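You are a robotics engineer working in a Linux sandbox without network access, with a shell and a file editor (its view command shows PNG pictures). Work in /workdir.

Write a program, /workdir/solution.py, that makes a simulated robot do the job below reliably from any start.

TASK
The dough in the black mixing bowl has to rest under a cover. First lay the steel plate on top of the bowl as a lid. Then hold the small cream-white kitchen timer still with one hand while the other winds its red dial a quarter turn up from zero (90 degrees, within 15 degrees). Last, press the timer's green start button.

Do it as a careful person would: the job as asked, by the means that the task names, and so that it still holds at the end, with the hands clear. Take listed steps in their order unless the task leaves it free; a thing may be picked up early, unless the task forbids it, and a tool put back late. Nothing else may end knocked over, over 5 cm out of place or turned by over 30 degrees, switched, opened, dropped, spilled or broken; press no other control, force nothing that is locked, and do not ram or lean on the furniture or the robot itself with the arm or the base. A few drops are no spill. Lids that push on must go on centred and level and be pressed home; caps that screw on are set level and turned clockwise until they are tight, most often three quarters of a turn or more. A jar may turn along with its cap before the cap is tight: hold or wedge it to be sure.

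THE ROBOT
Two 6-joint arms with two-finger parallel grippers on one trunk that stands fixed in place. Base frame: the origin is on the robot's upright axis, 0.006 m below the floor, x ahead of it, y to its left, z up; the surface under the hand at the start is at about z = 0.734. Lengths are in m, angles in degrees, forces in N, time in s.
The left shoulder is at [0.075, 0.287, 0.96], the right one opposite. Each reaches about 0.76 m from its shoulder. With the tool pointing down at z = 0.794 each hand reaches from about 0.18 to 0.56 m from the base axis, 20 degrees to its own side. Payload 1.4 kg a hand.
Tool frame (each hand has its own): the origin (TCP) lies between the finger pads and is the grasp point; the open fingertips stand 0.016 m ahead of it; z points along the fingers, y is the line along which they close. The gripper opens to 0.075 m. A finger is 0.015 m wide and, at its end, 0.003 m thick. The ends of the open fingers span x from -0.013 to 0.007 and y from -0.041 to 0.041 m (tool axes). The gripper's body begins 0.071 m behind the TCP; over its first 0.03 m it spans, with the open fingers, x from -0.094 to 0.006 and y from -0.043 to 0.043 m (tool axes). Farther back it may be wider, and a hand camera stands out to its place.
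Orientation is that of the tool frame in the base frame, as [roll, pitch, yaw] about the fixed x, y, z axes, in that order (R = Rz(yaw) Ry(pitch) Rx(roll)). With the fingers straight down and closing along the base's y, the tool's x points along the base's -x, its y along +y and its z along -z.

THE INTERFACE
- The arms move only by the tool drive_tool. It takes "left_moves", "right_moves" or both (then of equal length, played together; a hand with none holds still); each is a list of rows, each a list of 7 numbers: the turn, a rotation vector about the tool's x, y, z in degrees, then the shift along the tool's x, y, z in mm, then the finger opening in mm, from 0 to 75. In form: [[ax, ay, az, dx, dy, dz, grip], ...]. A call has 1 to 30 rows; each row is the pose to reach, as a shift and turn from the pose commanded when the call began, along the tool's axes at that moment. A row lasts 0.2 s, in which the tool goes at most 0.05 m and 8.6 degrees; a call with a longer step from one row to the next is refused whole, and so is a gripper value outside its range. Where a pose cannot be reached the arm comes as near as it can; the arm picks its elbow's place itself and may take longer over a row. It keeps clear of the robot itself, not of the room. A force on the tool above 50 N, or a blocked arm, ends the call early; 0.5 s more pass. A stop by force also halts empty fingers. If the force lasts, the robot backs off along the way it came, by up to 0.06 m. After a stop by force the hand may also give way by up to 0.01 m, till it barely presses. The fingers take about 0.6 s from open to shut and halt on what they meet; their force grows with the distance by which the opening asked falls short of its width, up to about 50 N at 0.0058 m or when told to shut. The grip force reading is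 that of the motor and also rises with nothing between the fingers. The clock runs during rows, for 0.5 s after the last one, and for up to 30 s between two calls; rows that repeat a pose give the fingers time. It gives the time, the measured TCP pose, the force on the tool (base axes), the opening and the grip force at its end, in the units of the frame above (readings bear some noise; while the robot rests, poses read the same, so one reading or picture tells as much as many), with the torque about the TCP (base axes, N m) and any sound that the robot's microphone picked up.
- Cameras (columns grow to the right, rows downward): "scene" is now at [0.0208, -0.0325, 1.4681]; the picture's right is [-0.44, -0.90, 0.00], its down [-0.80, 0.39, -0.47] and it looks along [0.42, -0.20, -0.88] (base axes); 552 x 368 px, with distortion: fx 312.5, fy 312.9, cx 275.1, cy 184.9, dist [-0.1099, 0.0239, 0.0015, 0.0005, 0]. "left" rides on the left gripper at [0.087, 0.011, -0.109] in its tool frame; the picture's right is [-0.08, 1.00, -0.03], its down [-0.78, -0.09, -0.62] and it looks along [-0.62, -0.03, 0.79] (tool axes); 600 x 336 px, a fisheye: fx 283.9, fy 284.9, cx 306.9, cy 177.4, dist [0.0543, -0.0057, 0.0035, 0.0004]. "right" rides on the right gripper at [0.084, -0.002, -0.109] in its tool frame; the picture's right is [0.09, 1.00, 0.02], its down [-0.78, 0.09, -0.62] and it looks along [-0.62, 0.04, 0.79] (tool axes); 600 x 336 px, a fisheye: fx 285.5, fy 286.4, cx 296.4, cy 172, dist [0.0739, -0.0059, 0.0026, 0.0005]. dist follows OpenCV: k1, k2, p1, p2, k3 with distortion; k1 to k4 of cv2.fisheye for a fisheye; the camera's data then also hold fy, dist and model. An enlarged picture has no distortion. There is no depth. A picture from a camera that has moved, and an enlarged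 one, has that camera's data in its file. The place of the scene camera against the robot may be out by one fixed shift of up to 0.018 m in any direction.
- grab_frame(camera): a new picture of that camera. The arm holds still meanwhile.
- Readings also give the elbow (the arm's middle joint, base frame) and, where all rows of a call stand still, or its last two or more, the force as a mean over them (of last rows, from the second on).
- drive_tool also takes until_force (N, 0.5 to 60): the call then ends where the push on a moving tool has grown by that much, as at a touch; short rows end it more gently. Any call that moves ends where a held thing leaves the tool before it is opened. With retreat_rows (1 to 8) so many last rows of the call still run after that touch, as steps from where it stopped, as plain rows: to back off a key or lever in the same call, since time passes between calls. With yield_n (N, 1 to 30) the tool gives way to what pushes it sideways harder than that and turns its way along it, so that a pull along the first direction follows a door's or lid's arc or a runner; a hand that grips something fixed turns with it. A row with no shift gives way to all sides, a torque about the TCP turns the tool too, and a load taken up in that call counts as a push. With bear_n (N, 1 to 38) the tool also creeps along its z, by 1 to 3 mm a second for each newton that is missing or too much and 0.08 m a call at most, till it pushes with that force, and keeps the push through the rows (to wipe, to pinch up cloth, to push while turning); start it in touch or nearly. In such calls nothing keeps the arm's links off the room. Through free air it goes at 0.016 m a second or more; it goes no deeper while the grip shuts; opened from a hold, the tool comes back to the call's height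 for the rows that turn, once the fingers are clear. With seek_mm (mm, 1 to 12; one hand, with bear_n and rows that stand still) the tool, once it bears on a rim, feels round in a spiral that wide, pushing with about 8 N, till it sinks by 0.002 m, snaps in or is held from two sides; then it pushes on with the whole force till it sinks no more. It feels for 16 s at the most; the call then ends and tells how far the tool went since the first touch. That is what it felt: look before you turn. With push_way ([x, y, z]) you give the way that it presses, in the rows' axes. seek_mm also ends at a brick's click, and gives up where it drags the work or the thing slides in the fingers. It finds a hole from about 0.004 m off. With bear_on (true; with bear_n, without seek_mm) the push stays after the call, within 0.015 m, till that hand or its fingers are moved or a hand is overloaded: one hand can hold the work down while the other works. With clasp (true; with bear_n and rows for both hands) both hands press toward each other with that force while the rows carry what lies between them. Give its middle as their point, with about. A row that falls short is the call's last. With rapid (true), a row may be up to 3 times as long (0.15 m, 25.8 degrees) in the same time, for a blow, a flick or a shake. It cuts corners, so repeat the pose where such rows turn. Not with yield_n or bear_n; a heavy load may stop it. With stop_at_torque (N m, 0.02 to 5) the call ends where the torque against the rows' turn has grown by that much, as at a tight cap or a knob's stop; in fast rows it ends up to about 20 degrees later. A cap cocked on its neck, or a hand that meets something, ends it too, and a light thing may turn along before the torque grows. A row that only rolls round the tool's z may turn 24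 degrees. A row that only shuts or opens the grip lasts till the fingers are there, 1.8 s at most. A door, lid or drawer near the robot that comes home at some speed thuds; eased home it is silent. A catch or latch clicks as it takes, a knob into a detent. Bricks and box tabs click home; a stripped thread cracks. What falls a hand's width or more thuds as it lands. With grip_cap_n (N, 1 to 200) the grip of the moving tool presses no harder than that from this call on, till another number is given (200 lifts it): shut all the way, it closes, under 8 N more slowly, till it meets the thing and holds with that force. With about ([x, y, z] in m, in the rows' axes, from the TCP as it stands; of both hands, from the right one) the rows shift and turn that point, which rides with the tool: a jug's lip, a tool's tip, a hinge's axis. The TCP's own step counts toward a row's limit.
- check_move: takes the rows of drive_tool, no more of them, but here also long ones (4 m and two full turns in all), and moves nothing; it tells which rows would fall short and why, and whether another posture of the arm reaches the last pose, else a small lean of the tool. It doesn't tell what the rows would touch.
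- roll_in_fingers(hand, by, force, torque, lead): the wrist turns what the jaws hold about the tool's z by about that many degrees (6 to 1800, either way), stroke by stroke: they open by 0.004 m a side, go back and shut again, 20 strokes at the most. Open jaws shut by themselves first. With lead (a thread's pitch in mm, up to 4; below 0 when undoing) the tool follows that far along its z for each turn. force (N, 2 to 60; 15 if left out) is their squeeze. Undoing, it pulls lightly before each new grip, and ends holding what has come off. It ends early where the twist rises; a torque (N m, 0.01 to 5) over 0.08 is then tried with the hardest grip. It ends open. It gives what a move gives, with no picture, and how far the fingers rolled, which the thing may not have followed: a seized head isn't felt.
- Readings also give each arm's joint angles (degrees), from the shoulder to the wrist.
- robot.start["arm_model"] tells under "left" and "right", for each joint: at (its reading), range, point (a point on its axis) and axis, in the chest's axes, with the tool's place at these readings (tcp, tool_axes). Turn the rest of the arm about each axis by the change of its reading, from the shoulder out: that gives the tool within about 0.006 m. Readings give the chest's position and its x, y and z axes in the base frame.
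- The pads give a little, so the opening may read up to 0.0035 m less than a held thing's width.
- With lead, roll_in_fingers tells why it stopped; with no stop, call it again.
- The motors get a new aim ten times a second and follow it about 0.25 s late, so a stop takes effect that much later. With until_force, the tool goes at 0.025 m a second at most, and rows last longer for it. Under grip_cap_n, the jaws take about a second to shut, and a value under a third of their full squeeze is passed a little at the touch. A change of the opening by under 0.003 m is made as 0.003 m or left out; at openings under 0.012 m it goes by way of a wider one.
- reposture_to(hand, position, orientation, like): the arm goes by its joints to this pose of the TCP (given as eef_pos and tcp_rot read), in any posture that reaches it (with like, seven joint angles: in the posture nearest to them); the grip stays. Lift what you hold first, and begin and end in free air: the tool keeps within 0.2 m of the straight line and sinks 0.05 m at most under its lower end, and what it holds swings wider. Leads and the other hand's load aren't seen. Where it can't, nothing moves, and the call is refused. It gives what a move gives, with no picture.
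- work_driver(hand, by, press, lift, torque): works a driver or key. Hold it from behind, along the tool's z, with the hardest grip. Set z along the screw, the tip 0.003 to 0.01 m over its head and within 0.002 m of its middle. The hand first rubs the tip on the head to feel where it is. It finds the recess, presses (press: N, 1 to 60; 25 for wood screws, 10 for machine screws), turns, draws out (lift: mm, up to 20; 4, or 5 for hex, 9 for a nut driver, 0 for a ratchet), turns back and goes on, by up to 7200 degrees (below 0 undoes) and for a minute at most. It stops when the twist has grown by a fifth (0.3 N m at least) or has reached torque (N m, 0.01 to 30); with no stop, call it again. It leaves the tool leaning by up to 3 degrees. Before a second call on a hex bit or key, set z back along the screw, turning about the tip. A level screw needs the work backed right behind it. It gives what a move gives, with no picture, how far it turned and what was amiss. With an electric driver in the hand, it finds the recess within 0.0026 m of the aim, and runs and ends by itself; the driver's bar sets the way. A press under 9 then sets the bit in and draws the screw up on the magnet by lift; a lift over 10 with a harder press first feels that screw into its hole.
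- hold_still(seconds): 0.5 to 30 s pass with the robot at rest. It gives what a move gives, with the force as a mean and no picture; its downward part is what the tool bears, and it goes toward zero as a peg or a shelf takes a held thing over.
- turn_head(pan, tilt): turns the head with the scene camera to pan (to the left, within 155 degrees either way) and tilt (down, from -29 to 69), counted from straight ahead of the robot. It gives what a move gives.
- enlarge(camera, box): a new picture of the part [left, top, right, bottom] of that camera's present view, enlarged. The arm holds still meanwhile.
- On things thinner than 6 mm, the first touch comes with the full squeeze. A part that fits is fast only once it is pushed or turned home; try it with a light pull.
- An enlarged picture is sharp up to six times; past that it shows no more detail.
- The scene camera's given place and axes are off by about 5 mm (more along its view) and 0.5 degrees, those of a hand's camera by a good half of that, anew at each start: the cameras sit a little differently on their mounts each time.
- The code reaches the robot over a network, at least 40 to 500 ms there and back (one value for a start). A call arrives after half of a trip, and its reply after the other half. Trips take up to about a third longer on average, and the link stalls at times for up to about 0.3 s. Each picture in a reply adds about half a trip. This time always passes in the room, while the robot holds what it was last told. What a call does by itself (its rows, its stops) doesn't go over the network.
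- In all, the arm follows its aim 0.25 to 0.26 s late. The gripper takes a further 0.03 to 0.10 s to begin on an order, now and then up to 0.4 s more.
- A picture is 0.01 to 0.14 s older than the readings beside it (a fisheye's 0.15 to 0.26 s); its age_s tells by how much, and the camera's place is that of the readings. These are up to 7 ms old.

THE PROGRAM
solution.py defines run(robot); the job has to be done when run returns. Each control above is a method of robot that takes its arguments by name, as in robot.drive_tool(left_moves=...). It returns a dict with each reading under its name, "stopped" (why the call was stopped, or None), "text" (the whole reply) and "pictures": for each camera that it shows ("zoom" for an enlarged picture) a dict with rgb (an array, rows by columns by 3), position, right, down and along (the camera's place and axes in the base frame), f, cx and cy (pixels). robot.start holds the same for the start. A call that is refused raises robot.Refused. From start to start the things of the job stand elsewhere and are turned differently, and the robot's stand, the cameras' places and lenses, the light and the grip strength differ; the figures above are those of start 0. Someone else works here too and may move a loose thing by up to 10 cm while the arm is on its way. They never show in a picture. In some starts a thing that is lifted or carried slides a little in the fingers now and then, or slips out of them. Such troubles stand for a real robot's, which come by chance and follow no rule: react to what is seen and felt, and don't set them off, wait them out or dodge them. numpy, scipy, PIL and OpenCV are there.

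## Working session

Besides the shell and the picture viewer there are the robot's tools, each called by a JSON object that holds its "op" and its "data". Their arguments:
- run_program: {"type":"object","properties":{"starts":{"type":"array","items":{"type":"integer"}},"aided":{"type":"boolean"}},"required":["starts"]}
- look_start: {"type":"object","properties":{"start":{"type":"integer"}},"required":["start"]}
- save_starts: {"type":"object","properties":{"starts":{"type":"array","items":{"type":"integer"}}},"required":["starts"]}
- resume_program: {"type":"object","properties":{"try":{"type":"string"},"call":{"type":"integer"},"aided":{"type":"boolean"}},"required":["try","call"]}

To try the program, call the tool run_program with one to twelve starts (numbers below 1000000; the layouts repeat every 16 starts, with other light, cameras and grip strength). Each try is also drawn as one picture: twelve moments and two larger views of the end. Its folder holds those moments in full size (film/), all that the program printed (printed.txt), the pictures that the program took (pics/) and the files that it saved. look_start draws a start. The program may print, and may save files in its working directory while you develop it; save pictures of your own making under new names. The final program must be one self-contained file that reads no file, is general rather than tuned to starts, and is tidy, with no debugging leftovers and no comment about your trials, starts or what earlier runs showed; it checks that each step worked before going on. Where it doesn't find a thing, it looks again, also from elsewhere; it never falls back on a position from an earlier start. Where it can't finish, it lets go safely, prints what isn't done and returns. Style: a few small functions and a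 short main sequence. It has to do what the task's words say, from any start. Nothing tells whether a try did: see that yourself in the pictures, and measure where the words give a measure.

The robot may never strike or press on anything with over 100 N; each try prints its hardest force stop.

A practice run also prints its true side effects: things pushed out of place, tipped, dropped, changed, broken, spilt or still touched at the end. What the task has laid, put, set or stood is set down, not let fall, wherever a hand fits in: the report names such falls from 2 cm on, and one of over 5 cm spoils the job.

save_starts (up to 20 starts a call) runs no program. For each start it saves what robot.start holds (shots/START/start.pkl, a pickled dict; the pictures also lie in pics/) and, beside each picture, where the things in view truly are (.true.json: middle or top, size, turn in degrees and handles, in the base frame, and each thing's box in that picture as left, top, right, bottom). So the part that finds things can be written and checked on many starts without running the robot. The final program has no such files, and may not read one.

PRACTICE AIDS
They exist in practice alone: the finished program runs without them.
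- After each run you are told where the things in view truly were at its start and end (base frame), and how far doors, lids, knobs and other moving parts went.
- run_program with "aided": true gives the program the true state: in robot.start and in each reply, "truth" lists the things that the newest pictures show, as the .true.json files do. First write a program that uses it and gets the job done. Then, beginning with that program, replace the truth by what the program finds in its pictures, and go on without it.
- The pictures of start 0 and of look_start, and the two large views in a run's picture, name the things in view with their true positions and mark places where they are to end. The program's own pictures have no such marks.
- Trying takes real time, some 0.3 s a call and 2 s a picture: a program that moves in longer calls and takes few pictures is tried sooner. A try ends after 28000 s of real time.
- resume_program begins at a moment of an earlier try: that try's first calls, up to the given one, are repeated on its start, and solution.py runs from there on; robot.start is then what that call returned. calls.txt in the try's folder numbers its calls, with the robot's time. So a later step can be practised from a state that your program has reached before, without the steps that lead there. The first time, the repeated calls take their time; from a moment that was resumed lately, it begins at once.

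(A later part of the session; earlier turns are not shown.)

```bash
cd /workdir && python3 -c "
import json,pickle
for i in [0,16,1,17,9,25,41,10,26,42,14,30,46,3,19,35]:
    s=pickle.load(open(f'shots/{i}/start.pkl','rb'))
    t=json.load(open(f'shots/{i}/pics/000_scene.true.json'))['things']
    p=s['pictures']['scene']
    print(i,s['left_eef_pos'],s['right_eef_pos'],s['head pan, tilt'], p['position'],p['f'],s['chest position'])
    for x in t:
        if x['name'] in('steel plate','mixing bowl','kitchen timer'): print('   ',x['name'],x['centre'],x['size'],x['yaw'],x['tilt'],x['foot_top_z'])
for i in [0,3,9]:
    s=pickle.load(open(f'shots/{i}/start.pkl','rb'))
    print(s['arm_model'])
"
```

```text
0 [0.253, 0.1028, 1.0144] [0.2468, -0.4803, 1.0012] [-25.9, 62.1] [ 0.0208 -0.0325  1.4681] 312.5 [0.0001, -0.0001, 0.96]
    steel plate [0.43, -0.235, 0.746] [0.211, 0.208, 0.022] -153.0 0 [0.734, 0.757]
    mixing bowl [0.69, -0.082, 0.783] [0.175, 0.175, 0.088] -95.0 0 [0.739, 0.827]
    kitchen timer [0.546, 0.033, 0.745] [0.081, 0.086, 0.022] -10.0 0 [0.734, 0.756]
16 [0.3659, 0.1528, 0.9497] [0.333, -0.2115, 0.9923] [-24.6, 63.4] [ 0.0197 -0.0301  1.4665] 282.2 [0.0, -0.0001, 0.9601]
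    steel plate [0.43, -0.235, 0.746] [0.211, 0.208, 0.022] -153.0 0 [0.734, 0.757]
    mixing bowl [0.69, -0.083, 0.783] [0.175, 0.175, 0.088] -95.0 0 [0.739, 0.827]
    kitchen timer [0.546, 0.033, 0.745] [0.081, 0.086, 0.022] -10.0 0 [0.734, 0.756]
1 [0.3783, 0.2304, 0.9446] [0.3263, -0.0712, 0.9455] [-14.0, 54.0] [ 0.0372 -0.0208  1.4794] 265.6 [-0.0, -0.0001, 0.9599]
    steel plate [0.358, -0.128, 0.741] [0.213, 0.21, 0.023] -82.0 0 [0.73, 0.753]
    mixing bowl [0.69, -0.018, 0.779] [0.177, 0.177, 0.089] -90.0 0 [0.734, 0.823]
    kitchen timer [0.522, 0.144, 0.74] [0.089, 0.094, 0.02] -6.0 0 [0.73, 0.75]
17 [0.3049, 0.132, 1.0027] [0.3206, -0.0937, 0.9455] [-10.7, 52.3] [ 0.0405 -0.0163  1.482 ] 281.7 [0.0003, -0.0, 0.9599]
    steel plate [0.358, -0.128, 0.741] [0.213, 0.21, 0.023] -82.0 0 [0.73, 0.753]
    mixing bowl [0.69, -0.018, 0.779] [0.177, 0.177, 0.089] -90.0 0 [0.734, 0.823]
    kitchen timer [0.522, 0.144, 0.74] [0.089, 0.094, 0.02] -6.0 0 [0.73, 0.75]
9 [0.2689, 0.3542, 1.0071] [0.3972, -0.3017, 0.8843] [27.9, 52.6] [0.0315 0.0409 1.4817] 287.1 [-0.0001, -0.0001, 0.9602]
    steel plate [0.494, 0.4, 0.797] [0.228, 0.225, 0.024] -85.0 0 [0.785, 0.809]
    mixing bowl [0.559, 0.72, 0.837] [0.189, 0.189, 0.095] -44.0 0 [0.79, 0.885]
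    kitchen timer [0.296, 0.536, 0.796] [0.089, 0.094, 0.023] -43.0 0 [0.785, 0.808]
25 [0.2734, 0.3615, 1.032] [0.3971, -0.3014, 0.884] [53.7, 45.8] [0.0107 0.0771 1.4925] 317.7 [-0.0, 0.0, 0.96]
    steel plate [0.494, 0.4, 0.797] [0.228, 0.225, 0.024] -85.0 0 [0.785, 0.809]
    mixing bowl [0.559, 0.72, 0.837] [0.189, 0.189, 0.095] -44.0 0 [0.79, 0.885]
    kitchen timer [0.296, 0.536, 0.796] [0.089, 0.094, 0.023] -43.0 0 [0.785, 0.808]
41 [0.2985, 0.3843, 1.0072] [0.3974, -0.3016, 0.8843] [40.2, 42.5] [0.0297 0.064  1.4981] 339.0 [-0.0001, -0.0, 0.96]
    steel plate [0.494, 0.4, 0.797] [0.228, 0.225, 0.024] -85.0 0 [0.785, 0.809]
    mixing bowl [0.559, 0.72, 0.837] [0.189, 0.189, 0.095] -44.0 0 [0.79, 0.885]
    kitchen timer [0.296, 0.536, 0.796] [0.089, 0.094, 0.023] -43.0 0 [0.785, 0.808]
10 [0.2896, 0.4328, 1.0063] [0.3985, -0.3022, 0.8848] [23.6, 50.0] [0.0372 0.0364 1.4856] 305.7 [0.0, 0.0, 0.96]
    steel plate [0.515, 0.282, 0.797] [0.226, 0.222, 0.024] -37.0 0 [0.785, 0.809]
    mixing bowl [0.677, 0.593, 0.837] [0.187, 0.187, 0.094] -50.0 0 [0.79, 0.884]
    kitchen timer [0.304, 0.548, 0.797] [0.084, 0.089, 0.024] 110.0 0 [0.785, 0.809]
26 [0.31, 0.37, 1.0061] [0.3985, -0.3012, 0.8844] [28.7, 42.6] [0.0408 0.0476 1.4978] 315.4 [0.0, 0.0, 0.96]
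    steel plate [0.515, 0.282, 0.797] [0.226, 0.222, 0.024] -37.0 0 [0.785, 0.809]
    mixing bowl [0.677, 0.593, 0.837] [0.187, 0.187, 0.094] -50.0 0 [0.79, 0.884]
    kitchen timer [0.304, 0.548, 0.797] [0.084, 0.089, 0.024] 110.0 0 [0.785, 0.809]
42 [0.2855, 0.3241, 1.0056] [0.3986, -0.3008, 0.8845] [37.3, 49.3] [0.027  0.0555 1.4868] 325.4 [0.0001, -0.0001, 0.9602]
    steel plate [0.515, 0.282, 0.797] [0.226, 0.222, 0.024] -37.0 0 [0.785, 0.809]
    mixing bowl [0.677, 0.593, 0.837] [0.187, 0.187, 0.094] -50.0 0 [0.79, 0.884]
    kitchen timer [0.304, 0.548, 0.797] [0.084, 0.089, 0.024] 110.0 0 [0.785, 0.809]
14 [0.2516, 0.104, 1.03] [0.2748, -0.4453, 1.0269] [-14.7, 53.6] [ 0.0375 -0.0218  1.4799] 282.0 [0.0002, 0.0001, 0.96]
    steel plate [0.428, -0.187, 0.818] [0.231, 0.227, 0.025] 106.0 0 [0.806, 0.831]
    mixing bowl [0.789, 0.064, 0.859] [0.191, 0.191, 0.096] -94.0 0 [0.811, 0.907]
    kitchen timer [0.488, 0.122, 0.817] [0.093, 0.098, 0.022] 48.0 0 [0.806, 0.828]
30 [0.2854, 0.1748, 1.0297] [0.2757, -0.4449, 1.0284] [-24.1, 58.5] [ 0.0267 -0.0325  1.4729] 258.4 [-0.0001, -0.0001, 0.9602]
    steel plate [0.428, -0.187, 0.818] [0.231, 0.227, 0.025] 106.0 0 [0.806, 0.831]
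    mixing bowl [0.789, 0.064, 0.859] [0.191, 0.191, 0.096] -94.0 0 [0.811, 0.907]
    kitchen timer [0.488, 0.122, 0.817] [0.093, 0.098, 0.022] 48.0 0 [0.806, 0.828]
46 [0.2988, 0.1464, 1.0288] [0.275, -0.4456, 1.0274] [-22.8, 57.0] [ 0.0293 -0.0317  1.475 ] 303.5 [0.0001, -0.0, 0.9601]
    steel plate [0.428, -0.187, 0.818] [0.231, 0.227, 0.025] 106.0 0 [0.806, 0.831]
    mixing bowl [0.789, 0.064, 0.859] [0.191, 0.191, 0.096] -94.0 0 [0.811, 0.907]
    kitchen timer [0.488, 0.122, 0.817] [0.093, 0.098, 0.022] 48.0 0 [0.806, 0.828]
3 [0.3964, 0.2992, 0.8851] [0.3971, -0.2996, 0.8842] [-7.7, 58.3] [ 0.0332 -0.0106  1.4732] 333.8 [0.0002, -0.0001, 0.9602]
    steel plate [0.4, -0.149, 0.827] [0.235, 0.231, 0.025] 71.0 0 [0.815, 0.84]
    mixing bowl [0.746, 0.045, 0.869] [0.195, 0.195, 0.098] -91.0 0 [0.82, 0.918]
    kitchen timer [0.41, 0.148, 0.826] [0.091, 0.097, 0.022] 66.0 0 [0.815, 0.837]
19 [0.3966, 0.3011, 0.8852] [0.3971, -0.2973, 0.8842] [-9.6, 57.1] [ 0.0344 -0.0136  1.4749] 263.6 [0.0, 0.0, 0.9599]
    steel plate [0.4, -0.149, 0.827] [0.235, 0.231, 0.025] 71.0 0 [0.815, 0.84]
    mixing bowl [0.746, 0.045, 0.869] [0.195, 0.195, 0.098] -91.0 0 [0.82, 0.918]
    kitchen timer [0.41, 0.148, 0.826] [0.091, 0.097, 0.022] 66.0 0 [0.815, 0.837]
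35 [0.3964, 0.3023, 0.8848] [0.3968, -0.2995, 0.8843] [-23.8, 64.6] [ 0.0185 -0.0284  1.465 ] 281.7 [0.0001, -0.0, 0.9601]
    steel plate [0.4, -0.149, 0.827] [0.235, 0.231, 0.025] 71.0 0 [0.815, 0.84]
    mixing bowl [0.746, 0.045, 0.869] [0.195, 0.195, 0.098] -91.0 0 [0.82, 0.918]
    kitchen timer [0.41, 0.148, 0.826] [0.091, 0.097, 0.022] 66.0 0 [0.815, 0.837]
{'left': {'at': [39.72, 7.95, 0.0, 88.23, 83.34, 89.84, 39.66], 'range': [[-148.0, 173.0], [-88.0, 118.0], [0.0, 0.0], [2.0, 175.0], [-88.0, 88.0], [2.0, 178.0], [-118.0, 118.0]], 'point': [[0.06, 0.3, -0.0409], [0.0754, 0.2872, 0.0], [0.0754, 0.2872, 0.0], [0.1035, 0.2639, 0.2615], [0.2958, 0.1041, 0.2947], [0.3267, 0.0784, 0.221], [0.2964, 0.1034, 0.1854]], 'axis': [[0.0, 0.0, -1.0], [0.6391, 0.7692, 0.0], [0.0, 0.0, 0.0], [0.6391, 0.7692, 0.0], [0.6391, 0.7692, 0.0], [0.7691, -0.639, 0.0083], [-0.0046, 0.0075, 1.0]], 'slides': [False, False, False, False, False, False, False], 'tcp': [0.253, 0.1025, 0.0542], 'tool_axes': [[-1.0, 0.0011, -0.0046], [0.0011, 1.0, -0.0075], [0.0046, -0.0075, -1.0]]}, 'right': {'at': [-37.72, 4.33, 0.0, 95.3, 80.06, 90.55, -37.61], 'range': [[-148.0, 173.0], [-88.0, 118.0], [0.0, 0.0], [2.0, 175.0], [-88.0, 88.0], [2.0, 178.0], [-118.0, 118.0]], 'point': [[0.06, -0.3, -0.0409], [0.0758, -0.3122, 0.0], [0.0758, -0.3122, 0.0], [0.0916, -0.3244, 0.2632], [0.2906, -0.4783, 0.2814], [0.3222, -0.5027, 0.2076], [0.2909, -0.479, 0.1721]], 'axis': [[0.0, 0.0, 1.0], [0.6118, 0.791, 0.0], [0.0, 0.0, 0.0], [0.6118, 0.791, 0.0], [0.6118, 0.791, 0.0], [-0.791, 0.6118, -0.0055], [-0.0016, -0.011, -0.9999]], 'slides': [False, False, False, False, False, False, False], 'tcp': [0.2466, -0.4803, 0.0412], 'tool_axes': [[-1.0, 0.0019, 0.0016], [0.0018, 0.9999, -0.011], [-0.0016, -0.011, -0.9999]]}}
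{'left': {'at': [0.31, 26.69, 0.0, 93.29, 60.12, 90.34, -0.2], 'range': [[-148.0, 173.0], [-88.0, 118.0], [0.0, 0.0], [2.0, 175.0], [-88.0, 88.0], [2.0, 178.0], [-118.0, 118.0]], 'point': [[0.06, 0.3, -0.0409], [0.08, 0.2999, 0.0], [0.08, 0.2999, 0.0], [0.1986, 0.2992, 0.2359], [0.4408, 0.2979, 0.1654], [0.4801, 0.2977, 0.0913], [0.4406, 0.2981, 0.0561]], 'axis': [[0.0, 0.0, -1.0], [0.0054, 1.0, 0.0], [0.0, 0.0, 0.0], [0.0054, 1.0, 0.0], [0.0054, 1.0, 0.0], [1.0, -0.0054, -0.0018], [0.0018, -0.0059, 1.0]], 'slides': [False, False, False, False, False, False, False], 'tcp': [0.3964, 0.2993, -0.0748], 'tool_axes': [[-1.0, 0.0088, 0.0018], [0.0088, 0.9999, 0.0059], [-0.0018, 0.0059, -1.0]]}, 'right': {'at': [0.27, 26.77, 0.0, 93.36, 59.82, 90.31, -0.33], 'range': [[-148.0, 173.0], [-88.0, 118.0], [0.0, 0.0], [2.0, 175.0], [-88.0, 88.0], [2.0, 178.0], [-118.0, 118.0]], 'point': [[0.06, -0.3, -0.0409], [0.08, -0.2999, 0.0], [0.08, -0.2999, 0.0], [0.1989, -0.2993, 0.2357], [0.4409, -0.2982, 0.1646], [0.4805, -0.298, 0.0907], [0.441, -0.2984, 0.0553]], 'axis': [[0.0, 0.0, 1.0], [-0.0047, 1.0, 0.0], [0.0, 0.0, 0.0], [-0.0047, 1.0, 0.0], [-0.0047, 1.0, 0.0], [-1.0, -0.0047, -0.0009], [0.0009, -0.0055, -1.0]], 'slides': [False, False, False, False, False, False, False], 'tcp': [0.3971, -0.2996, -0.0757], 'tool_axes': [[-0.9999, -0.0104, -0.0009], [-0.0104, 0.9999, -0.0055], [0.0009, -0.0055, -1.0]]}}
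{'left': {'at': [-11.86, -2.73, 0.0, 101.14, 81.57, 90.34, -12.38], 'range': [[-148.0, 173.0], [-88.0, 118.0], [0.0, 0.0], [2.0, 175.0], [-88.0, 88.0], [2.0, 178.0], [-118.0, 118.0]], 'point': [[0.06, 0.3, -0.0409], [0.0796, 0.3041, 0.0], [0.0796, 0.3041, 0.0], [0.0673, 0.3015, 0.2637], [0.313, 0.3531, 0.2872], [0.3517, 0.3612, 0.2133], [0.313, 0.3533, 0.1779]], 'axis': [[0.0, 0.0, -1.0], [-0.2054, 0.9787, 0.0], [0.0, 0.0, 0.0], [-0.2054, 0.9787, 0.0], [-0.2054, 0.9787, 0.0], [0.9787, 0.2054, 0.0004], [0.0009, -0.0059, 1.0]], 'slides': [False, False, False, False, False, False, False], 'tcp': [0.2689, 0.3545, 0.047], 'tool_axes': [[-1.0, 0.0091, 0.0009], [0.0091, 0.9999, 0.0058], [-0.0009, 0.0059, -1.0]]}, 'right': {'at': [-0.06, 26.75, 0.0, 93.37, 59.77, 90.41, -0.25], 'range': [[-148.0, 173.0], [-88.0, 118.0], [0.0, 0.0], [2.0, 175.0], [-88.0, 88.0], [2.0, 178.0], [-118.0, 118.0]], 'point': [[0.06, -0.3, -0.0409], [0.08, -0.3, 0.0], [0.08, -0.3, 0.0], [0.1988, -0.3001, 0.2357], [0.4409, -0.3004, 0.1647], [0.4805, -0.3004, 0.0908], [0.4411, -0.3006, 0.0554]], 'axis': [[0.0, 0.0, 1.0], [0.001, 1.0, 0.0], [0.0, 0.0, 0.0], [0.001, 1.0, 0.0], [0.001, 1.0, 0.0], [-1.0, 0.001, -0.0019], [0.0019, -0.0072, -1.0]], 'slides': [False, False, False, False, False, False, False], 'tcp': [0.3973, -0.3017, -0.0757], 'tool_axes': [[-1.0, -0.0034, -0.0019], [-0.0034, 1.0, -0.0072], [0.0019, -0.0072, -1.0]]}}
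```

{"op": "look_start", "data": {"start": 9}}

```text
time_s: 0.0
left_eef_pos: [0.2689, 0.3542, 1.0071]
left_tcp_rot: [179.7, -0.1, 179.5]
left_wrist_force: [-0.2, -0.1, -0.8]
left_ft_torque: [0.0, 0.05, 0.0]
left_gripper_width: 0.0749
left_grasp_force: 0.0
left_joint angles: [-11.9, -2.7, 0.0, 101.1, 81.6, 90.3, -12.4]
left_elbow: [0.0669, 0.3008, 1.2241]
right_eef_pos: [0.3972, -0.3017, 0.8843]
right_tcp_rot: [-179.6, 0.1, -179.8]
right_wrist_force: [-0.8, -0.3, -0.2]
right_ft_torque: [0.02, -0.02, -0.02]
right_gripper_width: 0.0749
right_grasp_force: 0.1
right_joint angles: [-0.1, 26.8, 0.0, 93.4, 59.8, 90.4, -0.3]
right_elbow: [0.199, -0.2998, 1.1961]
chest position: [-0.0001, -0.0001, 0.9602]
chest axes: [[1.0, 0.0, 0.0], [0.0, 1.0, 0.0], [0.0, 0.0, 1.0]]
head pan, tilt: [27.9, 52.6]
pictures: runs/003_start9/pics/000_scene.png, runs/003_start9/pics/000_right.png, runs/003_start9/pics/000_left.png
```

View /workdir/runs/003_start9/pics/000_scene.png

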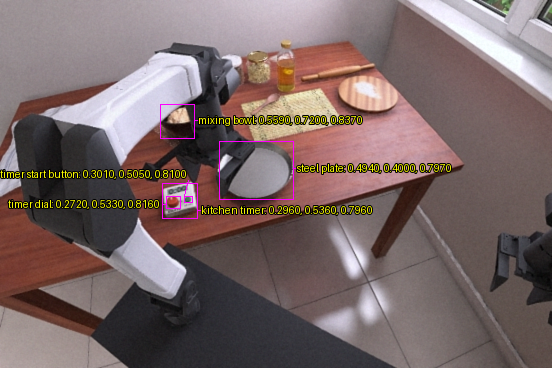

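```bash
cd /workdir && cat > solution.py <<'EOF'
import os, pickle, numpy as np
def run(robot):
    print(os.getcwd(), os.listdir('.'), os.path.exists('/workdir/shots'))
    print([a for a in dir(robot) if not a.startswith('_')])
    print(robot.start.get('truth'))
    log=[]
    for cam,box in [('scene',[140,140,200,195]),('scene',[225,115,330,205]),('scene',[140,65,235,140]),('left',[230,190,310,250]),('left',[50,125,200,250]),('scene',[370,20,500,140]),('scene',[30,130,190,290])]:
        r=robot.enlarge(camera=cam,box=box)
        print(r['text']); print({k:{a:(b if a!='rgb' else b.shape) for a,b in p.items()} for k,p in r['pictures'].items()})
    r=robot.drive_tool(left_moves=[[0,0,0,0,0,20,40],[0,0,0,0,0,40,40]])
    print(r['text'], list(r.keys()), list(r.get('pictures',{})))
    r=robot.check_move(left_moves=[[0,0,0,-100,0,20,40],[0,0,0,-500,0,40,40]])
    print(r)
    r=robot.turn_head(pan=0,tilt=55)
    print(r['text'], list(r.keys()), list(r.get('pictures',{})))
    r=robot.grab_frame(camera='left')
    print(r['text'], list(r.keys()), list(r.get('pictures',{})), r.get('truth'))
EOF
```

```text
(no output)
```

{"op": "run_program", "data": {"starts": [0], "aided": true}}

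```text
start 0: the program ran to its end; ended at 3 s after 11 calls; force stops 0; side effects: none; picture: runs/004_start0/film.png
truly, at the start (base frame, m): steel plate middle [0.43, -0.235, 0.746], turned -153.0 degrees; mixing bowl middle [0.69, -0.082, 0.783], turned -95.0 degrees; kitchen timer middle [0.546, 0.033, 0.745], turned -10.0 degrees; timer dial middle [0.529, 0.02, 0.765], turned to 0.0 degrees (shut 0.0, open 180.0); timer start button middle [0.566, 0.012, 0.759], slid to -0.0 (shut 0.0, open 0.002); bamboo mat strip middle [0.574, -0.381, 0.738], turned to -0.1 degrees (shut -10.0, open 270.0); bamboo mat strip middle [0.574, -0.381, 0.735], turned to -0.0 degrees (shut -100.0, open 100.0)
truly, at the end (base frame, m): steel plate middle [0.43, -0.235, 0.746], turned -153.0 degrees; mixing bowl middle [0.69, -0.082, 0.783], turned -95.0 degrees; kitchen timer middle [0.546, 0.033, 0.745], turned -10.0 degrees; timer dial middle [0.529, 0.02, 0.765], turned to 0.0 degrees (shut 0.0, open 180.0); timer start button middle [0.566, 0.012, 0.759], slid to -0.0 (shut 0.0, open 0.002); bamboo mat strip middle [0.574, -0.381, 0.738], turned to -0.1 degrees (shut -10.0, open 270.0); bamboo mat strip middle [0.574, -0.381, 0.735], turned to -0.0 degrees (shut -100.0, open 100.0)
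truly, parts that move: timer dial turns from 0 (shut) to 180 (open) degrees: 0 at the start, 0 to 0 on the way, 0 at the end; timer start button slides from 0 (shut) to 2 (open) mm: -0 at the start, -0 to -0 on the way, -0 at the end; bamboo mat strip turns from -10 (shut) to 270 (open) degrees: -0.1 at the start, -0.1 to -0.1 on the way, -0.1 at the end; bamboo mat strip turns from -100 (shut) to 100 (open) degrees: -0 at the start, -0 to -0 on the way, -0 at the end
ns', 'axis': [-0.35, -0.94, 0.0], 'pivot': [0.592, -0.388, 0.735], 'now': -0.0, 'shut_open': [-100.0, 100.0]}], 'pictures': {}}
time_s: 3.2
left_eef_pos: [0.2533, 0.1017, 0.9742]
left_tcp_rot: [-179.7, 0.1, 179.9]
left_wrist_force: [2.9, -2.1, 0.8]
left_ft_torque: [0.05, 0.03, -0.02]
left_gripper_width: 0.0401
left_grasp_force: 0.0
left_joint angles: [39.8, 7.9, 0.0, 97.4, 74.4, 89.8, 39.7]
left_elbow: [0.1029, 0.264, 1.2221]
right_eef_pos: [0.2468, -0.4803, 1.0012]
right_tcp_rot: [-179.4, -0.1, 179.9]
right_wrist_force: [-0.6, 1.0, -0.5]
right_ft_torque: [0.02, 0.02, -0.01]
right_gripper_width: 0.0749
right_grasp_force: 0.0
right_joint angles: [-37.7, 4.3, 0.0, 95.3, 80.0, 90.6, -37.6]
right_elbow: [0.0921, -0.324, 1.223]
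chest position: [0.0001, -0.0001, 0.96]
chest axes: [[1.0, 0.0, 0.0], [0.0, 1.0, 0.0], [0.0, 0.0, 1.0]]
head pan, tilt: [0.0, 55.0] ['stopped', 'text', 'time_s', 'left_eef_pos', 'left_tcp_rot', 'left_wrist_force', 'left_ft_torque', 'left_gripper_width', 'left_grasp_force', 'left_joint angles', 'left_elbow', 'right_eef_pos', 'right_tcp_rot', 'right_wrist_force', 'right_ft_torque', 'right_gripper_width', 'right_grasp_force', 'right_joint angles', 'right_elbow', 'chest position', 'chest axes', 'head pan, tilt', 'truth', 'pictures'] []
taken ['stopped', 'text', 'taken', 'truth', 'pictures'] ['left'] [{'name': 'steel plate', 'centre': [0.43, -0.235, 0.746], 'size': [0.211, 0.208, 0.022], 'yaw': -153.0, 'tilt': 0, 'foot_top_z': [0.734, 0.757]}, {'name': 'mixing bowl', 'centre': [0.69, -0.082, 0.783], 'size': [0.175, 0.175, 0.088], 'yaw': -95.0, 'tilt': 0, 'foot_top_z': [0.739, 0.827]}, {'name': 'kitchen timer', 'centre': [0.546, 0.033, 0.745], 'size': [0.081, 0.086, 0.022], 'yaw': -10.0, 'tilt': 0, 'foot_top_z': [0.734, 0.756]}, {'name': 'timer dial', 'centre': [0.529, 0.02, 0.765], 'handles': [[0.529, 0.02, 0.765]], 'moves': 'turns', 'axis': [0.0, 0.0, -1.0], 'pivot': [0.529, 0.02, 0.757], 'now': 0.0, 'shut_open': [0.0, 180.0]}, {'name': 'timer start button', 'centre': [0.566, 0.012, 0.759], 'moves': 'slides', 'axis': [0.0, 0.0, -1.0], 'now': -0.0, 'shut_open': [0.0, 0.002]}, {'name': 'bamboo mat strip', 'centre': [0.574, -0.381, 0.738], 'moves': 'turns', 'axis': [-0.35, -0.94, 0.0], 'pivot': [0.556, -0.375, 0.737], 'now': -0.1, 'shut_open': [-10.0, 270.0]}, {'name': 'bamboo mat strip', 'centre': [0.574, -0.381, 0.735], 'moves': 'turns', 'axis': [-0.35, -0.94, 0.0], 'pivot': [0.592, -0.388, 0.735], 'now': -0.0, 'shut_open': [-100.0, 100.0]}]
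```

```bash
cd /workdir && ls -R runs/004_start0 && cat runs/004_start0/calls.txt && cut -c1-900 runs/004_start0/printed.txt | head -48
```

```text
runs/004_start0:
calls.txt
film
film.png
pics
printed.txt
solution.py

runs/004_start0/film:
00_0s.png
01_0s.png
02_0s.png
03_0s.png
04_0s.png
05_0s.png
06_3s.png
07_3s.png
08_3s.png
09_3s.png
10_3s.png
11_3s.png

runs/004_start0/pics:
000_left.json
000_left.png
000_right.json
000_right.png
000_scene.json
000_scene.png
001_zoom.json
001_zoom.png
002_zoom.json
002_zoom.png
003_zoom.json
003_zoom.png
004_zoom.json
004_zoom.png
005_zoom.json
005_zoom.png
006_zoom.json
006_zoom.png
007_zoom.json
007_zoom.png
011_left.json
011_left.png
1 0.1 s enlarge
2 0.2 s enlarge
3 0.3 s enlarge
4 0.4 s enlarge
5 0.5 s enlarge
6 0.7 s enlarge
7 0.8 s enlarge
8 1.8 s drive_tool
9 1.9 s check_move
10 3.2 s turn_head
11 3.3 s grab_frame
/workdir/runs/004_start0 ['.link', 'solution.py', 'printed.txt', 'pics'] True
['Refused', 'start']
[{'name': 'steel plate', 'centre': [0.43, -0.235, 0.746], 'size': [0.211, 0.208, 0.022], 'yaw': -153.0, 'tilt': 0, 'foot_top_z': [0.734, 0.757]}, {'name': 'mixing bowl', 'centre': [0.69, -0.082, 0.783], 'size': [0.175, 0.175, 0.088], 'yaw': -95.0, 'tilt': 0, 'foot_top_z': [0.739, 0.827]}, {'name': 'kitchen timer', 'centre': [0.546, 0.033, 0.745], 'size': [0.081, 0.086, 0.022], 'yaw': -10.0, 'tilt': 0, 'foot_top_z': [0.734, 0.756]}, {'name': 'timer dial', 'centre': [0.529, 0.02, 0.765], 'handles': [[0.529, 0.02, 0.765]], 'moves': 'turns', 'axis': [0.0, 0.0, -1.0], 'pivot': [0.529, 0.02, 0.757], 'now': 0.0, 'shut_open': [0.0, 180.0]}, {'name': 'timer start button', 'centre': [0.566, 0.012, 0.759], 'moves': 'slides', 'axis': [0.0, 0.0, -1.0], 'now': -0.0, 'shut_open': [0.0, 0.002]}, {'name': 'bamboo mat strip', 'centre':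 [0.574, -0.381, 0.738], 'moves': 'turns', 'axis': [-0.35, -0.94, 0.0],
6.62 times; it has an f, cx and cy of its own
{'zoom': {'position': array([ 0.0208, -0.0325,  1.4681]), 'right': array([-0.4368, -0.8996,  0.    ]), 'down': array([-0.7949,  0.386 , -0.4681]), 'along': array([ 0.4211, -0.2044, -0.8837]), 'f': 2068.2, 'cx': 984.1, 'cy': 304.4, 'age_s': 0.036, 'rgb': (372, 552, 3)}}
4.11 times; it has an f, cx and cy of its own
{'zoom': {'position': array([ 0.0208, -0.0325,  1.4681]), 'right': array([-0.4368, -0.8995,  0.    ]), 'down': array([-0.7949,  0.386 , -0.4681]), 'along': array([ 0.4211, -0.2045, -0.8837]), 'f': 1283.5, 'cx': 266.0, 'cy': 289.5, 'age_s': 0.056, 'rgb': (372, 552, 3)}}
4.68 times; it has an f, cx and cy of its own
{'zoom': {'position': array([ 0.0208, -0.0325,  1.4681]), 'right': array([-0.4368, -0.8996,  0.    ]), 'down': array([-0.7949,  0.386 , -0.4681]), 'along': array([ 0.4211, -0.2045, -0.8837]), 'f': 1462.0, 'cx': 699.1, 'cy': 583.1, 'age_s': 0.043, 'rgb': (372, 552, 3)}}
7.21 times; it has an f, cx and cy of its own
{'zoom': {'position': array([0.1648, 0.1147, 1.1222]), 'right': array([0.0849, 0.996 , 0.0264]), 'down': array([ 0.7785, -0.0828,  0.6221]), 'along': array([ 0.6219, -0.0323, -0.7825]), 'f': 2047.2, 'cx': 576.9, 'cy': -16.6, 'age_s': 0.241, 'rgb': (600, 600, 3)}}
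2.56 times; it has an f, cx and cy of its own
{'zoom': {'position': array([0.1648, 0.1147, 1.1222]), 'right': array([0.0849, 0.996 , 0.0264]), 'down': array([ 0.7785, -0.0828,  0.6221]), 'along': array([ 0.6219, -0.0323, -0.7825]), 'f': 727.1, 'cx': 885.1, 'cy': 264.1, 'age_s': 0.228, 'rgb': (600, 600, 3)}}
2.76 times; it has an f, cx and cy of its own
{'zoom': {'position': array([ 0.0208, -0.0325,  1.4681]), 'right': array([-0.4368, -0.8996,  0.    ]), 'down': array([-0.7949,  0.386 , -0.4681]), 'along': array([ 0.4211, -0.2045, -0.8837]), 'f': 862.9, 'cx': -195.5, 'cy': 497.7, 'age_s': 0.037, 'rgb': (372, 552, 3)}}
2.16 times; it has an f, cx and cy of its own
{'zoom': {'position': array([ 0.0208, -0.0325,  1.4681]), 'right': array([-0.4368, -0.8996,  0.    ]), 'down': array([-0.7949,  0.386 , -0.4681]), 'along': array([ 0.4211, -0.2045, -0.8837]), 'f': 674.0, 'cx': 654.8, 'cy': 128.0, 'age_s': 0.024, 'rgb': (372, 552, 3)}}
time_s: 1.8
left_eef_pos: [0.2534, 0.1016, 0.9742]
left_tcp_rot: [-179.7, 0.1, 179.9]
left_wrist_force: [1.9, -1.1, 1.5]
left_ft_torque: [0.03, 0.04, 0.0]
left_gripper_width: 0.0401
left_grasp_force: 0.1
left_joint angles: [39.8, 7.9, 0.0, 97.4, 74.4, 89.8, 39.7]
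left_elbow: [0.1029, 0.264, 1.2221]
right_eef_pos: [0.2468, -0.4803, 1.0012]
right_tcp_rot: [-179.4, -0.1, 179.9]
right_wrist_force: [1.0, -0.4, 0.4]
right_ft_torque: [0.0, -0.01, -0.01]
right_gripper_width: 0.0749
right_grasp_force: 0.1
right_joint angles: [-37.7, 4.3, 0.0, 95.3, 80.0, 90.6, -37.6]
right_elbow: [0.0921, -0.324, 1.223]
left joints allow a turn about the tool's z of: [170.0, -80.0]
chest position: [0.0001, -0.0001, 0.96]
chest axes: [[1.0, 0.0, 0.0], [0.0, 1.0, 0.0], [0.0, 0.0, 1.0]]
head pan, tilt: [-25.9, 62.1] ['stopped', 'text', 'time_s', 'left_eef_pos', 'left_tcp_rot', 'left_wrist_force', 'left_ft_torque', 'left_gripper_width', 'left_grasp_force', 'left_joint angles', 'left_elbow', 'right_eef_pos', 'right_tcp_rot', 'right_wrist_force', 'right_ft_torque', 'right_gripper_width', 'right_grasp_force', 'right_joint angles', 'right_elbow', "left joints allow a turn about the tool's z of", 'chest position', 'chest axes', 'head pan, tilt', 'truth', 'pictures'] []
{'stopped': None, 'text': 'left hand would fall short: row 2 (row 2: joint 4 at its end (1 is at the shoulder); short by 0.316 m and 0.0 degrees; no clear posture reaches the last pose from here)', 'left hand would fall short': 'row 2 (row 2: joint 4 at its end (1 is at the shoulder); short by 0.316 m and 0.0 degrees; no clear posture reaches the last pose from here)', 'truth': [{'name': 'steel plate', 'centre': [0.43, -0.235, 0.746], 'size': [0.211, 0.208, 0.022], 'yaw': -153.0, 'tilt': 0, 'foot_top_z': [0.734, 0.757]}, {'name': 'mixing bowl', 'centre': [0.69, -0.082, 0.783], 'size': [0.175, 0.175, 0.088], 'yaw': -95.0, 'tilt': 0, 'foot_top_z': [0.739, 0.827]}, {'name': 'kitchen timer', 'centre': [0.546, 0.033, 0.745], 'size': [0.081, 0.086, 0.022], 'yaw': -10.0, 'tilt': 0, 'foot_top_z': [0.734, 0.756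]}, {'name': 'timer dial', 'centre': [0.529, 0.02, 0.765], 'handles': [[0.529, 0.02, 0.
time_s: 3.2
left_eef_pos: [0.2533, 0.1017, 0.9742]
left_tcp_rot: [-179.7, 0.1, 179.9]
left_wrist_force: [2.9, -2.1, 0.8]
left_ft_torque: [0.05, 0.03, -0.02]
left_gripper_width: 0.0401
left_grasp_force: 0.0
left_joint angles: [39.8, 7.9, 0.0, 97.4, 74.4, 89.8, 39.7]
left_elbow: [0.1029, 0.264, 1.2221]
```

```bash
cd /workdir && cat > mont.py <<'EOF'
import sys,cv2,numpy as np,os
def mont(files,out,cols=3,W=552,H=None):
    ims=[]
    for f in files:
        im=cv2.imread(f) if isinstance(f,str) else f
        s=W/im.shape[1]
        if H: s=min(s,H/im.shape[0])
        im=cv2.resize(im,None,fx=s,fy=s,interpolation=cv2.INTER_AREA if s<1 else cv2.INTER_CUBIC)
        if isinstance(f,str): cv2.putText(im,'/'.join(f.split('/')[-3::2])[:-4],(3,14),0,0.45,(0,255,255),1)
        ims.append(im)
    h=max(i.shape[0] for i in ims); w=max(i.shape[1] for i in ims)
    ims=[np.pad(i,((0,h-i.shape[0]),(0,w-i.shape[1]),(0,0))) for i in ims]
    while len(ims)%cols: ims.append(np.zeros_like(ims[0]))
    cv2.imwrite(out,np.vstack([np.hstack(ims[j:j+cols]) for j in range(0,len(ims),cols)]))
if __name__=='__main__':
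    mont(sys.argv[4:],sys.argv[1],int(sys.argv[2]),int(sys.argv[3]))
EOF
python3 -c "
from mont import *
import glob
mont(sorted(glob.glob('runs/004_start0/pics/00[1-7]_zoom.png'))+['runs/004_start0/pics/011_left.png','runs/004_start0/film/11_3s.png'],'pics/a.png',3,552,372)"
```

```text
(no output)
```

View /workdir/pics/a.png

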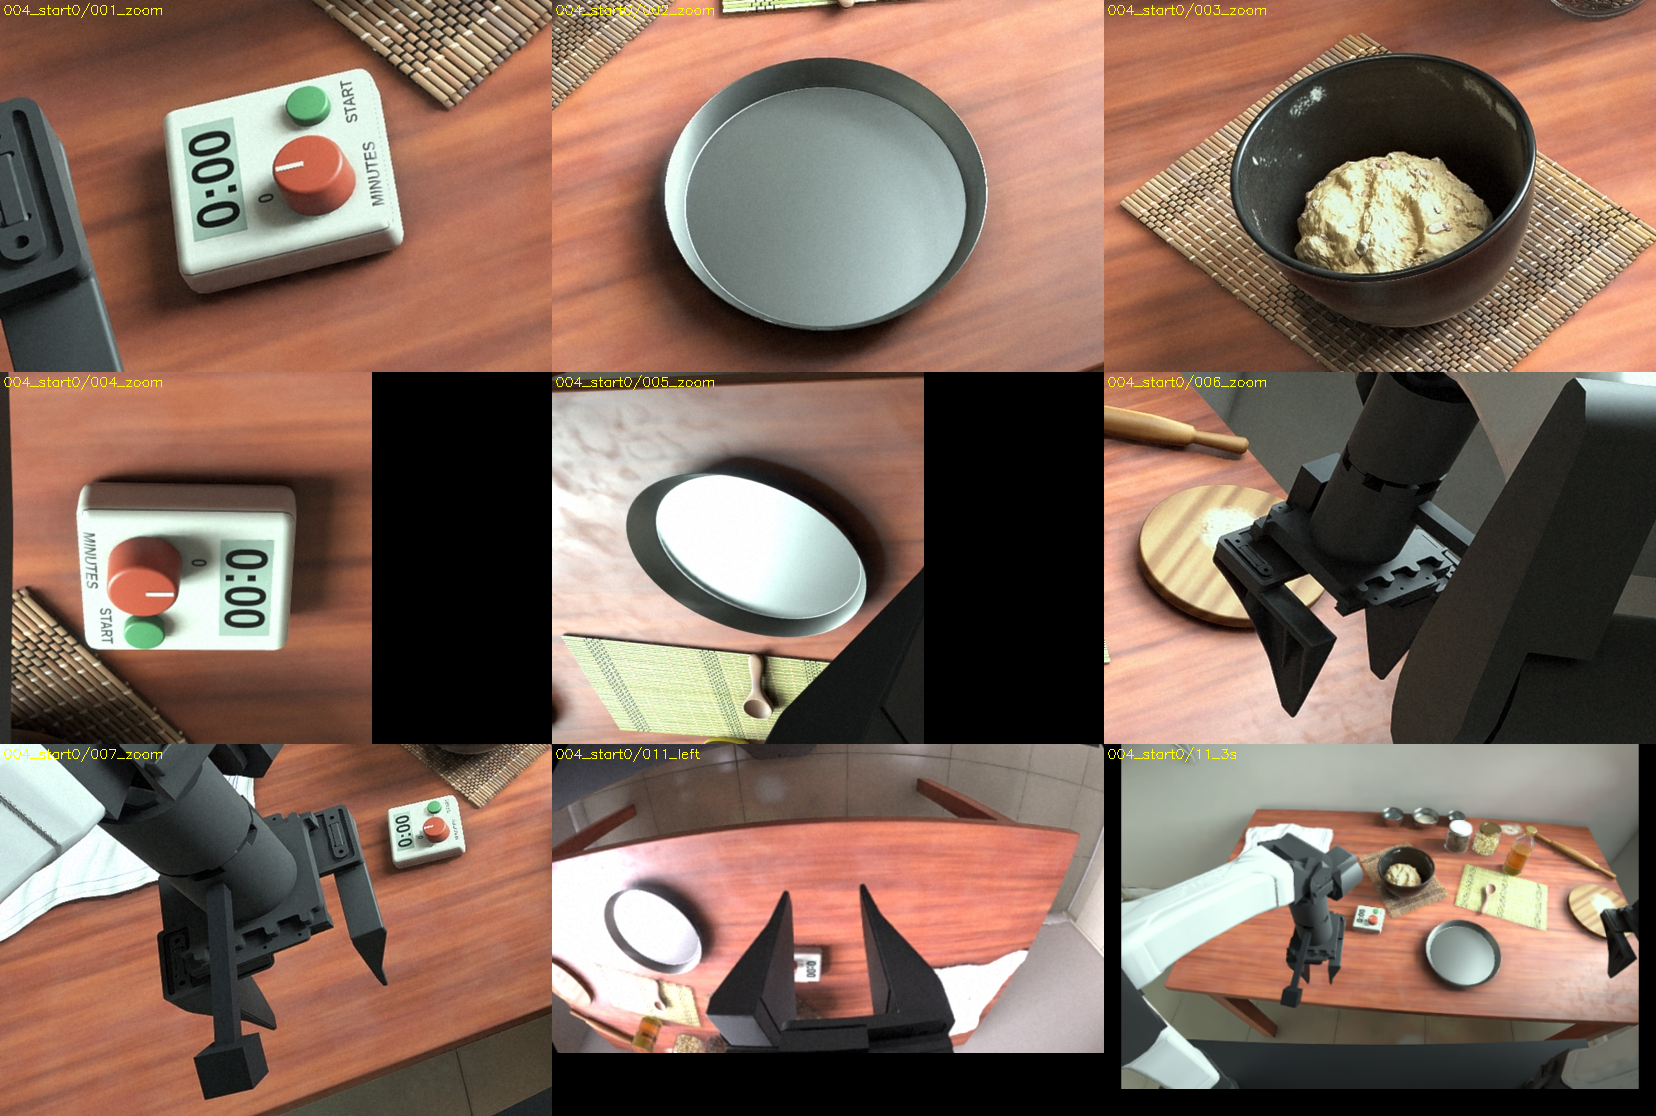

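```bash
mkdir -p /workdir/dev && cd /workdir && cat > dev/base.py <<'EOF'
import numpy as np, pickle, json, cv2, glob
from scipy.spatial.transform import Rotation as Rot
UP=np.array([0,0,1.])
BASE={'left':np.array([.06,.3,.96]),'right':np.array([.06,-.3,.96])}
def unit(v): return v/np.linalg.norm(v,axis=-1,keepdims=True)
def heading(deg): return np.array([np.cos(np.radians(deg)),np.sin(np.radians(deg)),0.])
def bearing(v): return np.degrees(np.arctan2(v[1],v[0]))
def turn(axis,deg): return Rot.from_rotvec(np.asarray(axis,float)*np.radians(deg)).as_matrix()
DOWN=np.diag([-1.,1,-1])
def tool(az,lean=0,roll=0):
    return turn(UP,az)@turn([0,1,0],-lean)@DOWN@turn(UP,roll)
def ik(side,p,R):
    w=p-R@[.044,0,.1661]-BASE[side]
    out=unit(w*[1,1,0]); n=np.cross(UP,out); z=R[:,2]
    d=unit(z-n*(z@n))
    v=w-.0741*d-.02*out
    L=np.linalg.norm(v)
    c=(L*L-.264**2-.2523**2)/(2*.264*.2523)
    bend=np.arccos(np.clip(c,-1,1))
    q2=np.arctan2(v@out,v[2])-np.arctan2(.2523*np.sin(bend),.264+.2523*np.cos(bend))
    q3=bend+np.radians(13.75)
    q4=np.arctan2(d@out,d[2])%(2*np.pi)-q2-q3
    x0=np.cross(n,d)
    q6=np.arctan2(np.cross(x0,R[:,0])@z,x0@R[:,0])
    return np.degrees([np.arctan2(out[1],out[0]),q2,q3,q4,np.arcsin(z@n),q6]),L
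class Log:
    def __init__(s,robot):
        s.r=robot; s.start=robot.start; s.Refused=robot.Refused; s.n=0
        s.f=open('log.pkl','wb'); s.put('start',{},robot.start)
    def put(s,name,kw,r):
        pickle.dump((s.n,name,kw,{k:v for k,v in r.items() if k!='pictures'}),s.f); s.f.flush()
    def __getattr__(s,name):
        def call(**kw):
            s.n+=1
            r=getattr(s.r,name)(**kw); s.put(name,kw,r); return r
        return call
def readlog(d):
    f=open(d+'/log.pkl','rb'); o=[]
    while True:
        try: o.append(pickle.load(f))
        except EOFError: return o
def loadpic(f):
    p=json.load(open(f[:-4]+'.json'))
    p={k:(np.array(v,float) if isinstance(v,list) else v) for k,v in p.items()}
    p['rgb']=cv2.imread(f)[:,:,::-1].copy(); return p
class Arm:
    def __init__(s,robot,side):
        s.robot=robot; s.side=side; s.grip=75; s.read(robot.start)
    def read(s,r):
        s.r=r; s.p=np.array(r[s.side+'_eef_pos']); s.R=Rot.from_euler('xyz',r[s.side+'_tcp_rot'],degrees=True).as_matrix()
        s.F=np.array(r[s.side+'_wrist_force']); s.w=r[s.side+'_gripper_width']; s.q=r[s.side+'_joint angles']; return r
    def rows(s,p,R,v,w):
        d=s.R.T@(p-s.p)*1000; a=Rot.from_matrix(s.R.T@R).as_rotvec(degrees=True)
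        n=int(min(30,max(1,np.ceil(max(np.linalg.norm(d)/v,np.linalg.norm(a)/w)))))
        return [[*map(float,a*k/n),*map(float,d*k/n),float(s.grip)] for k in range(1,n+1)]
    def go(s,p=None,R=None,grip=None,v=35,w=7,hold=0,**kw):
        if grip is not None: s.grip=grip
        rows=s.rows(s.p if p is None else np.asarray(p,float),s.R if R is None else R,v,w)
        return s.read(s.robot.drive_tool(**{s.side+'_moves':rows+rows[-1:]*hold},**kw))
    def show(s,tag=''):
        std={'stopped','text','time_s','pictures','truth','chest position','chest axes','head pan, tilt'}
        ex={k:v for k,v in s.r.items() if k not in std and not k.startswith(('left_','right_')) and 'joints allow' not in k}
        print(getattr(s.robot,'n',''),tag,s.side,s.p,s.r[s.side+'_tcp_rot'],'F',s.F,'T',s.r[s.side+'_ft_torque'],'w',s.w,s.r[s.side+'_grasp_force'],s.r['stopped'] or '',ex or '')
def project(pic,P):
    A=np.array([pic['right'],pic['down'],pic['along']])
    c=(np.asarray(P,float)-pic['position'])@A.T
    x=c[...,:2]/c[...,2:]
    r=np.linalg.norm(x,axis=-1,keepdims=True)+1e-12
    k=pic.get('dist')
    if pic.get('model')=='fisheye':
        t=np.arctan(r); x=x*t*(1+k[0]*t**2+k[1]*t**4+k[2]*t**6+k[3]*t**8)/r
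    elif pic.get('model')=='radial':
        u,v=x[...,:1],x[...,1:]
        x=x*(1+k[0]*r**2+k[1]*r**4+k[4]*r**6)+np.concatenate([2*k[2]*u*v+k[3]*(r*r+2*u*u),k[2]*(r*r+2*v*v)+2*k[3]*u*v],-1)
    return x*[pic['f'],pic.get('fy',pic['f'])]+[pic['cx'],pic['cy']]
EOF
cat > solution.py <<'EOF'
import sys; sys.path.insert(0,'/workdir/dev')
from base import *
def run(robot):
    robot=Log(robot)
    L,Rr=Arm(robot,'left'),Arm(robot,'right')
    L.go([.22,.52,1.0],tool(50)); L.show('park')
    robot.turn_head(pan=-10,tilt=55)
    sc=robot.grab_frame(camera='scene')['pictures']['scene']
    # side views of the hand
    p=np.array([.45,0.05,1.0])
    for R,g in [(tool(50,80,0),75),(tool(50,80,-45),0),(tool(50,80,45),0),(tool(50,80,100),0)]:
        print(ik('right',p,R))
        Rr.go(p,R,g); Rr.show(); print(Rr.q)
        c=project(sc,Rr.p+Rr.R@[-.01,0,-.12])
        robot.enlarge(camera='scene',box=[int(max(0,c[0]-130)),int(max(0,c[1]-100)),int(min(552,c[0]+130)),int(min(368,c[1]+100))])
    Rr.go([.42,-.04,.9],tool(30),0); Rr.show()
    Rr.go([.42,-.04,.78],tool(30),0); Rr.show()
    Rr.go([.42,-.04,.775],tool(30),0); Rr.show()
    robot.grab_frame(camera='right')
    for i in range(18):
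        Rr.go(Rr.p-[0,0,.003]); Rr.show(f'down {3*i+3}')
        if Rr.F[2]>30: break
    robot.grab_frame(camera='right')
    for i in range(8):
        Rr.go(Rr.p+[0,0,.005]); Rr.show(f'up {5*i+5}')
    Rr.go([.42,-.04,.79],tool(30),0); Rr.show()
    for f in (3,6,10):
        Rr.go([.42,-.04,.73],v=4,until_force=f); Rr.show(f'until {f}')
        Rr.go(Rr.p+[0,0,.03]); Rr.show('up 30')
    Rr.go([.42,-.04,.76],tool(30),0); Rr.show()
    Rr.go(hold=10,bear_n=10,bear_on=True); Rr.show('bear')
    Rr.read(robot.hold_still(seconds=2)); Rr.show('still')
    Rr.go(Rr.p+[0,0,.03]); Rr.show('up 30')
EOF
```

```text
(no output)
```

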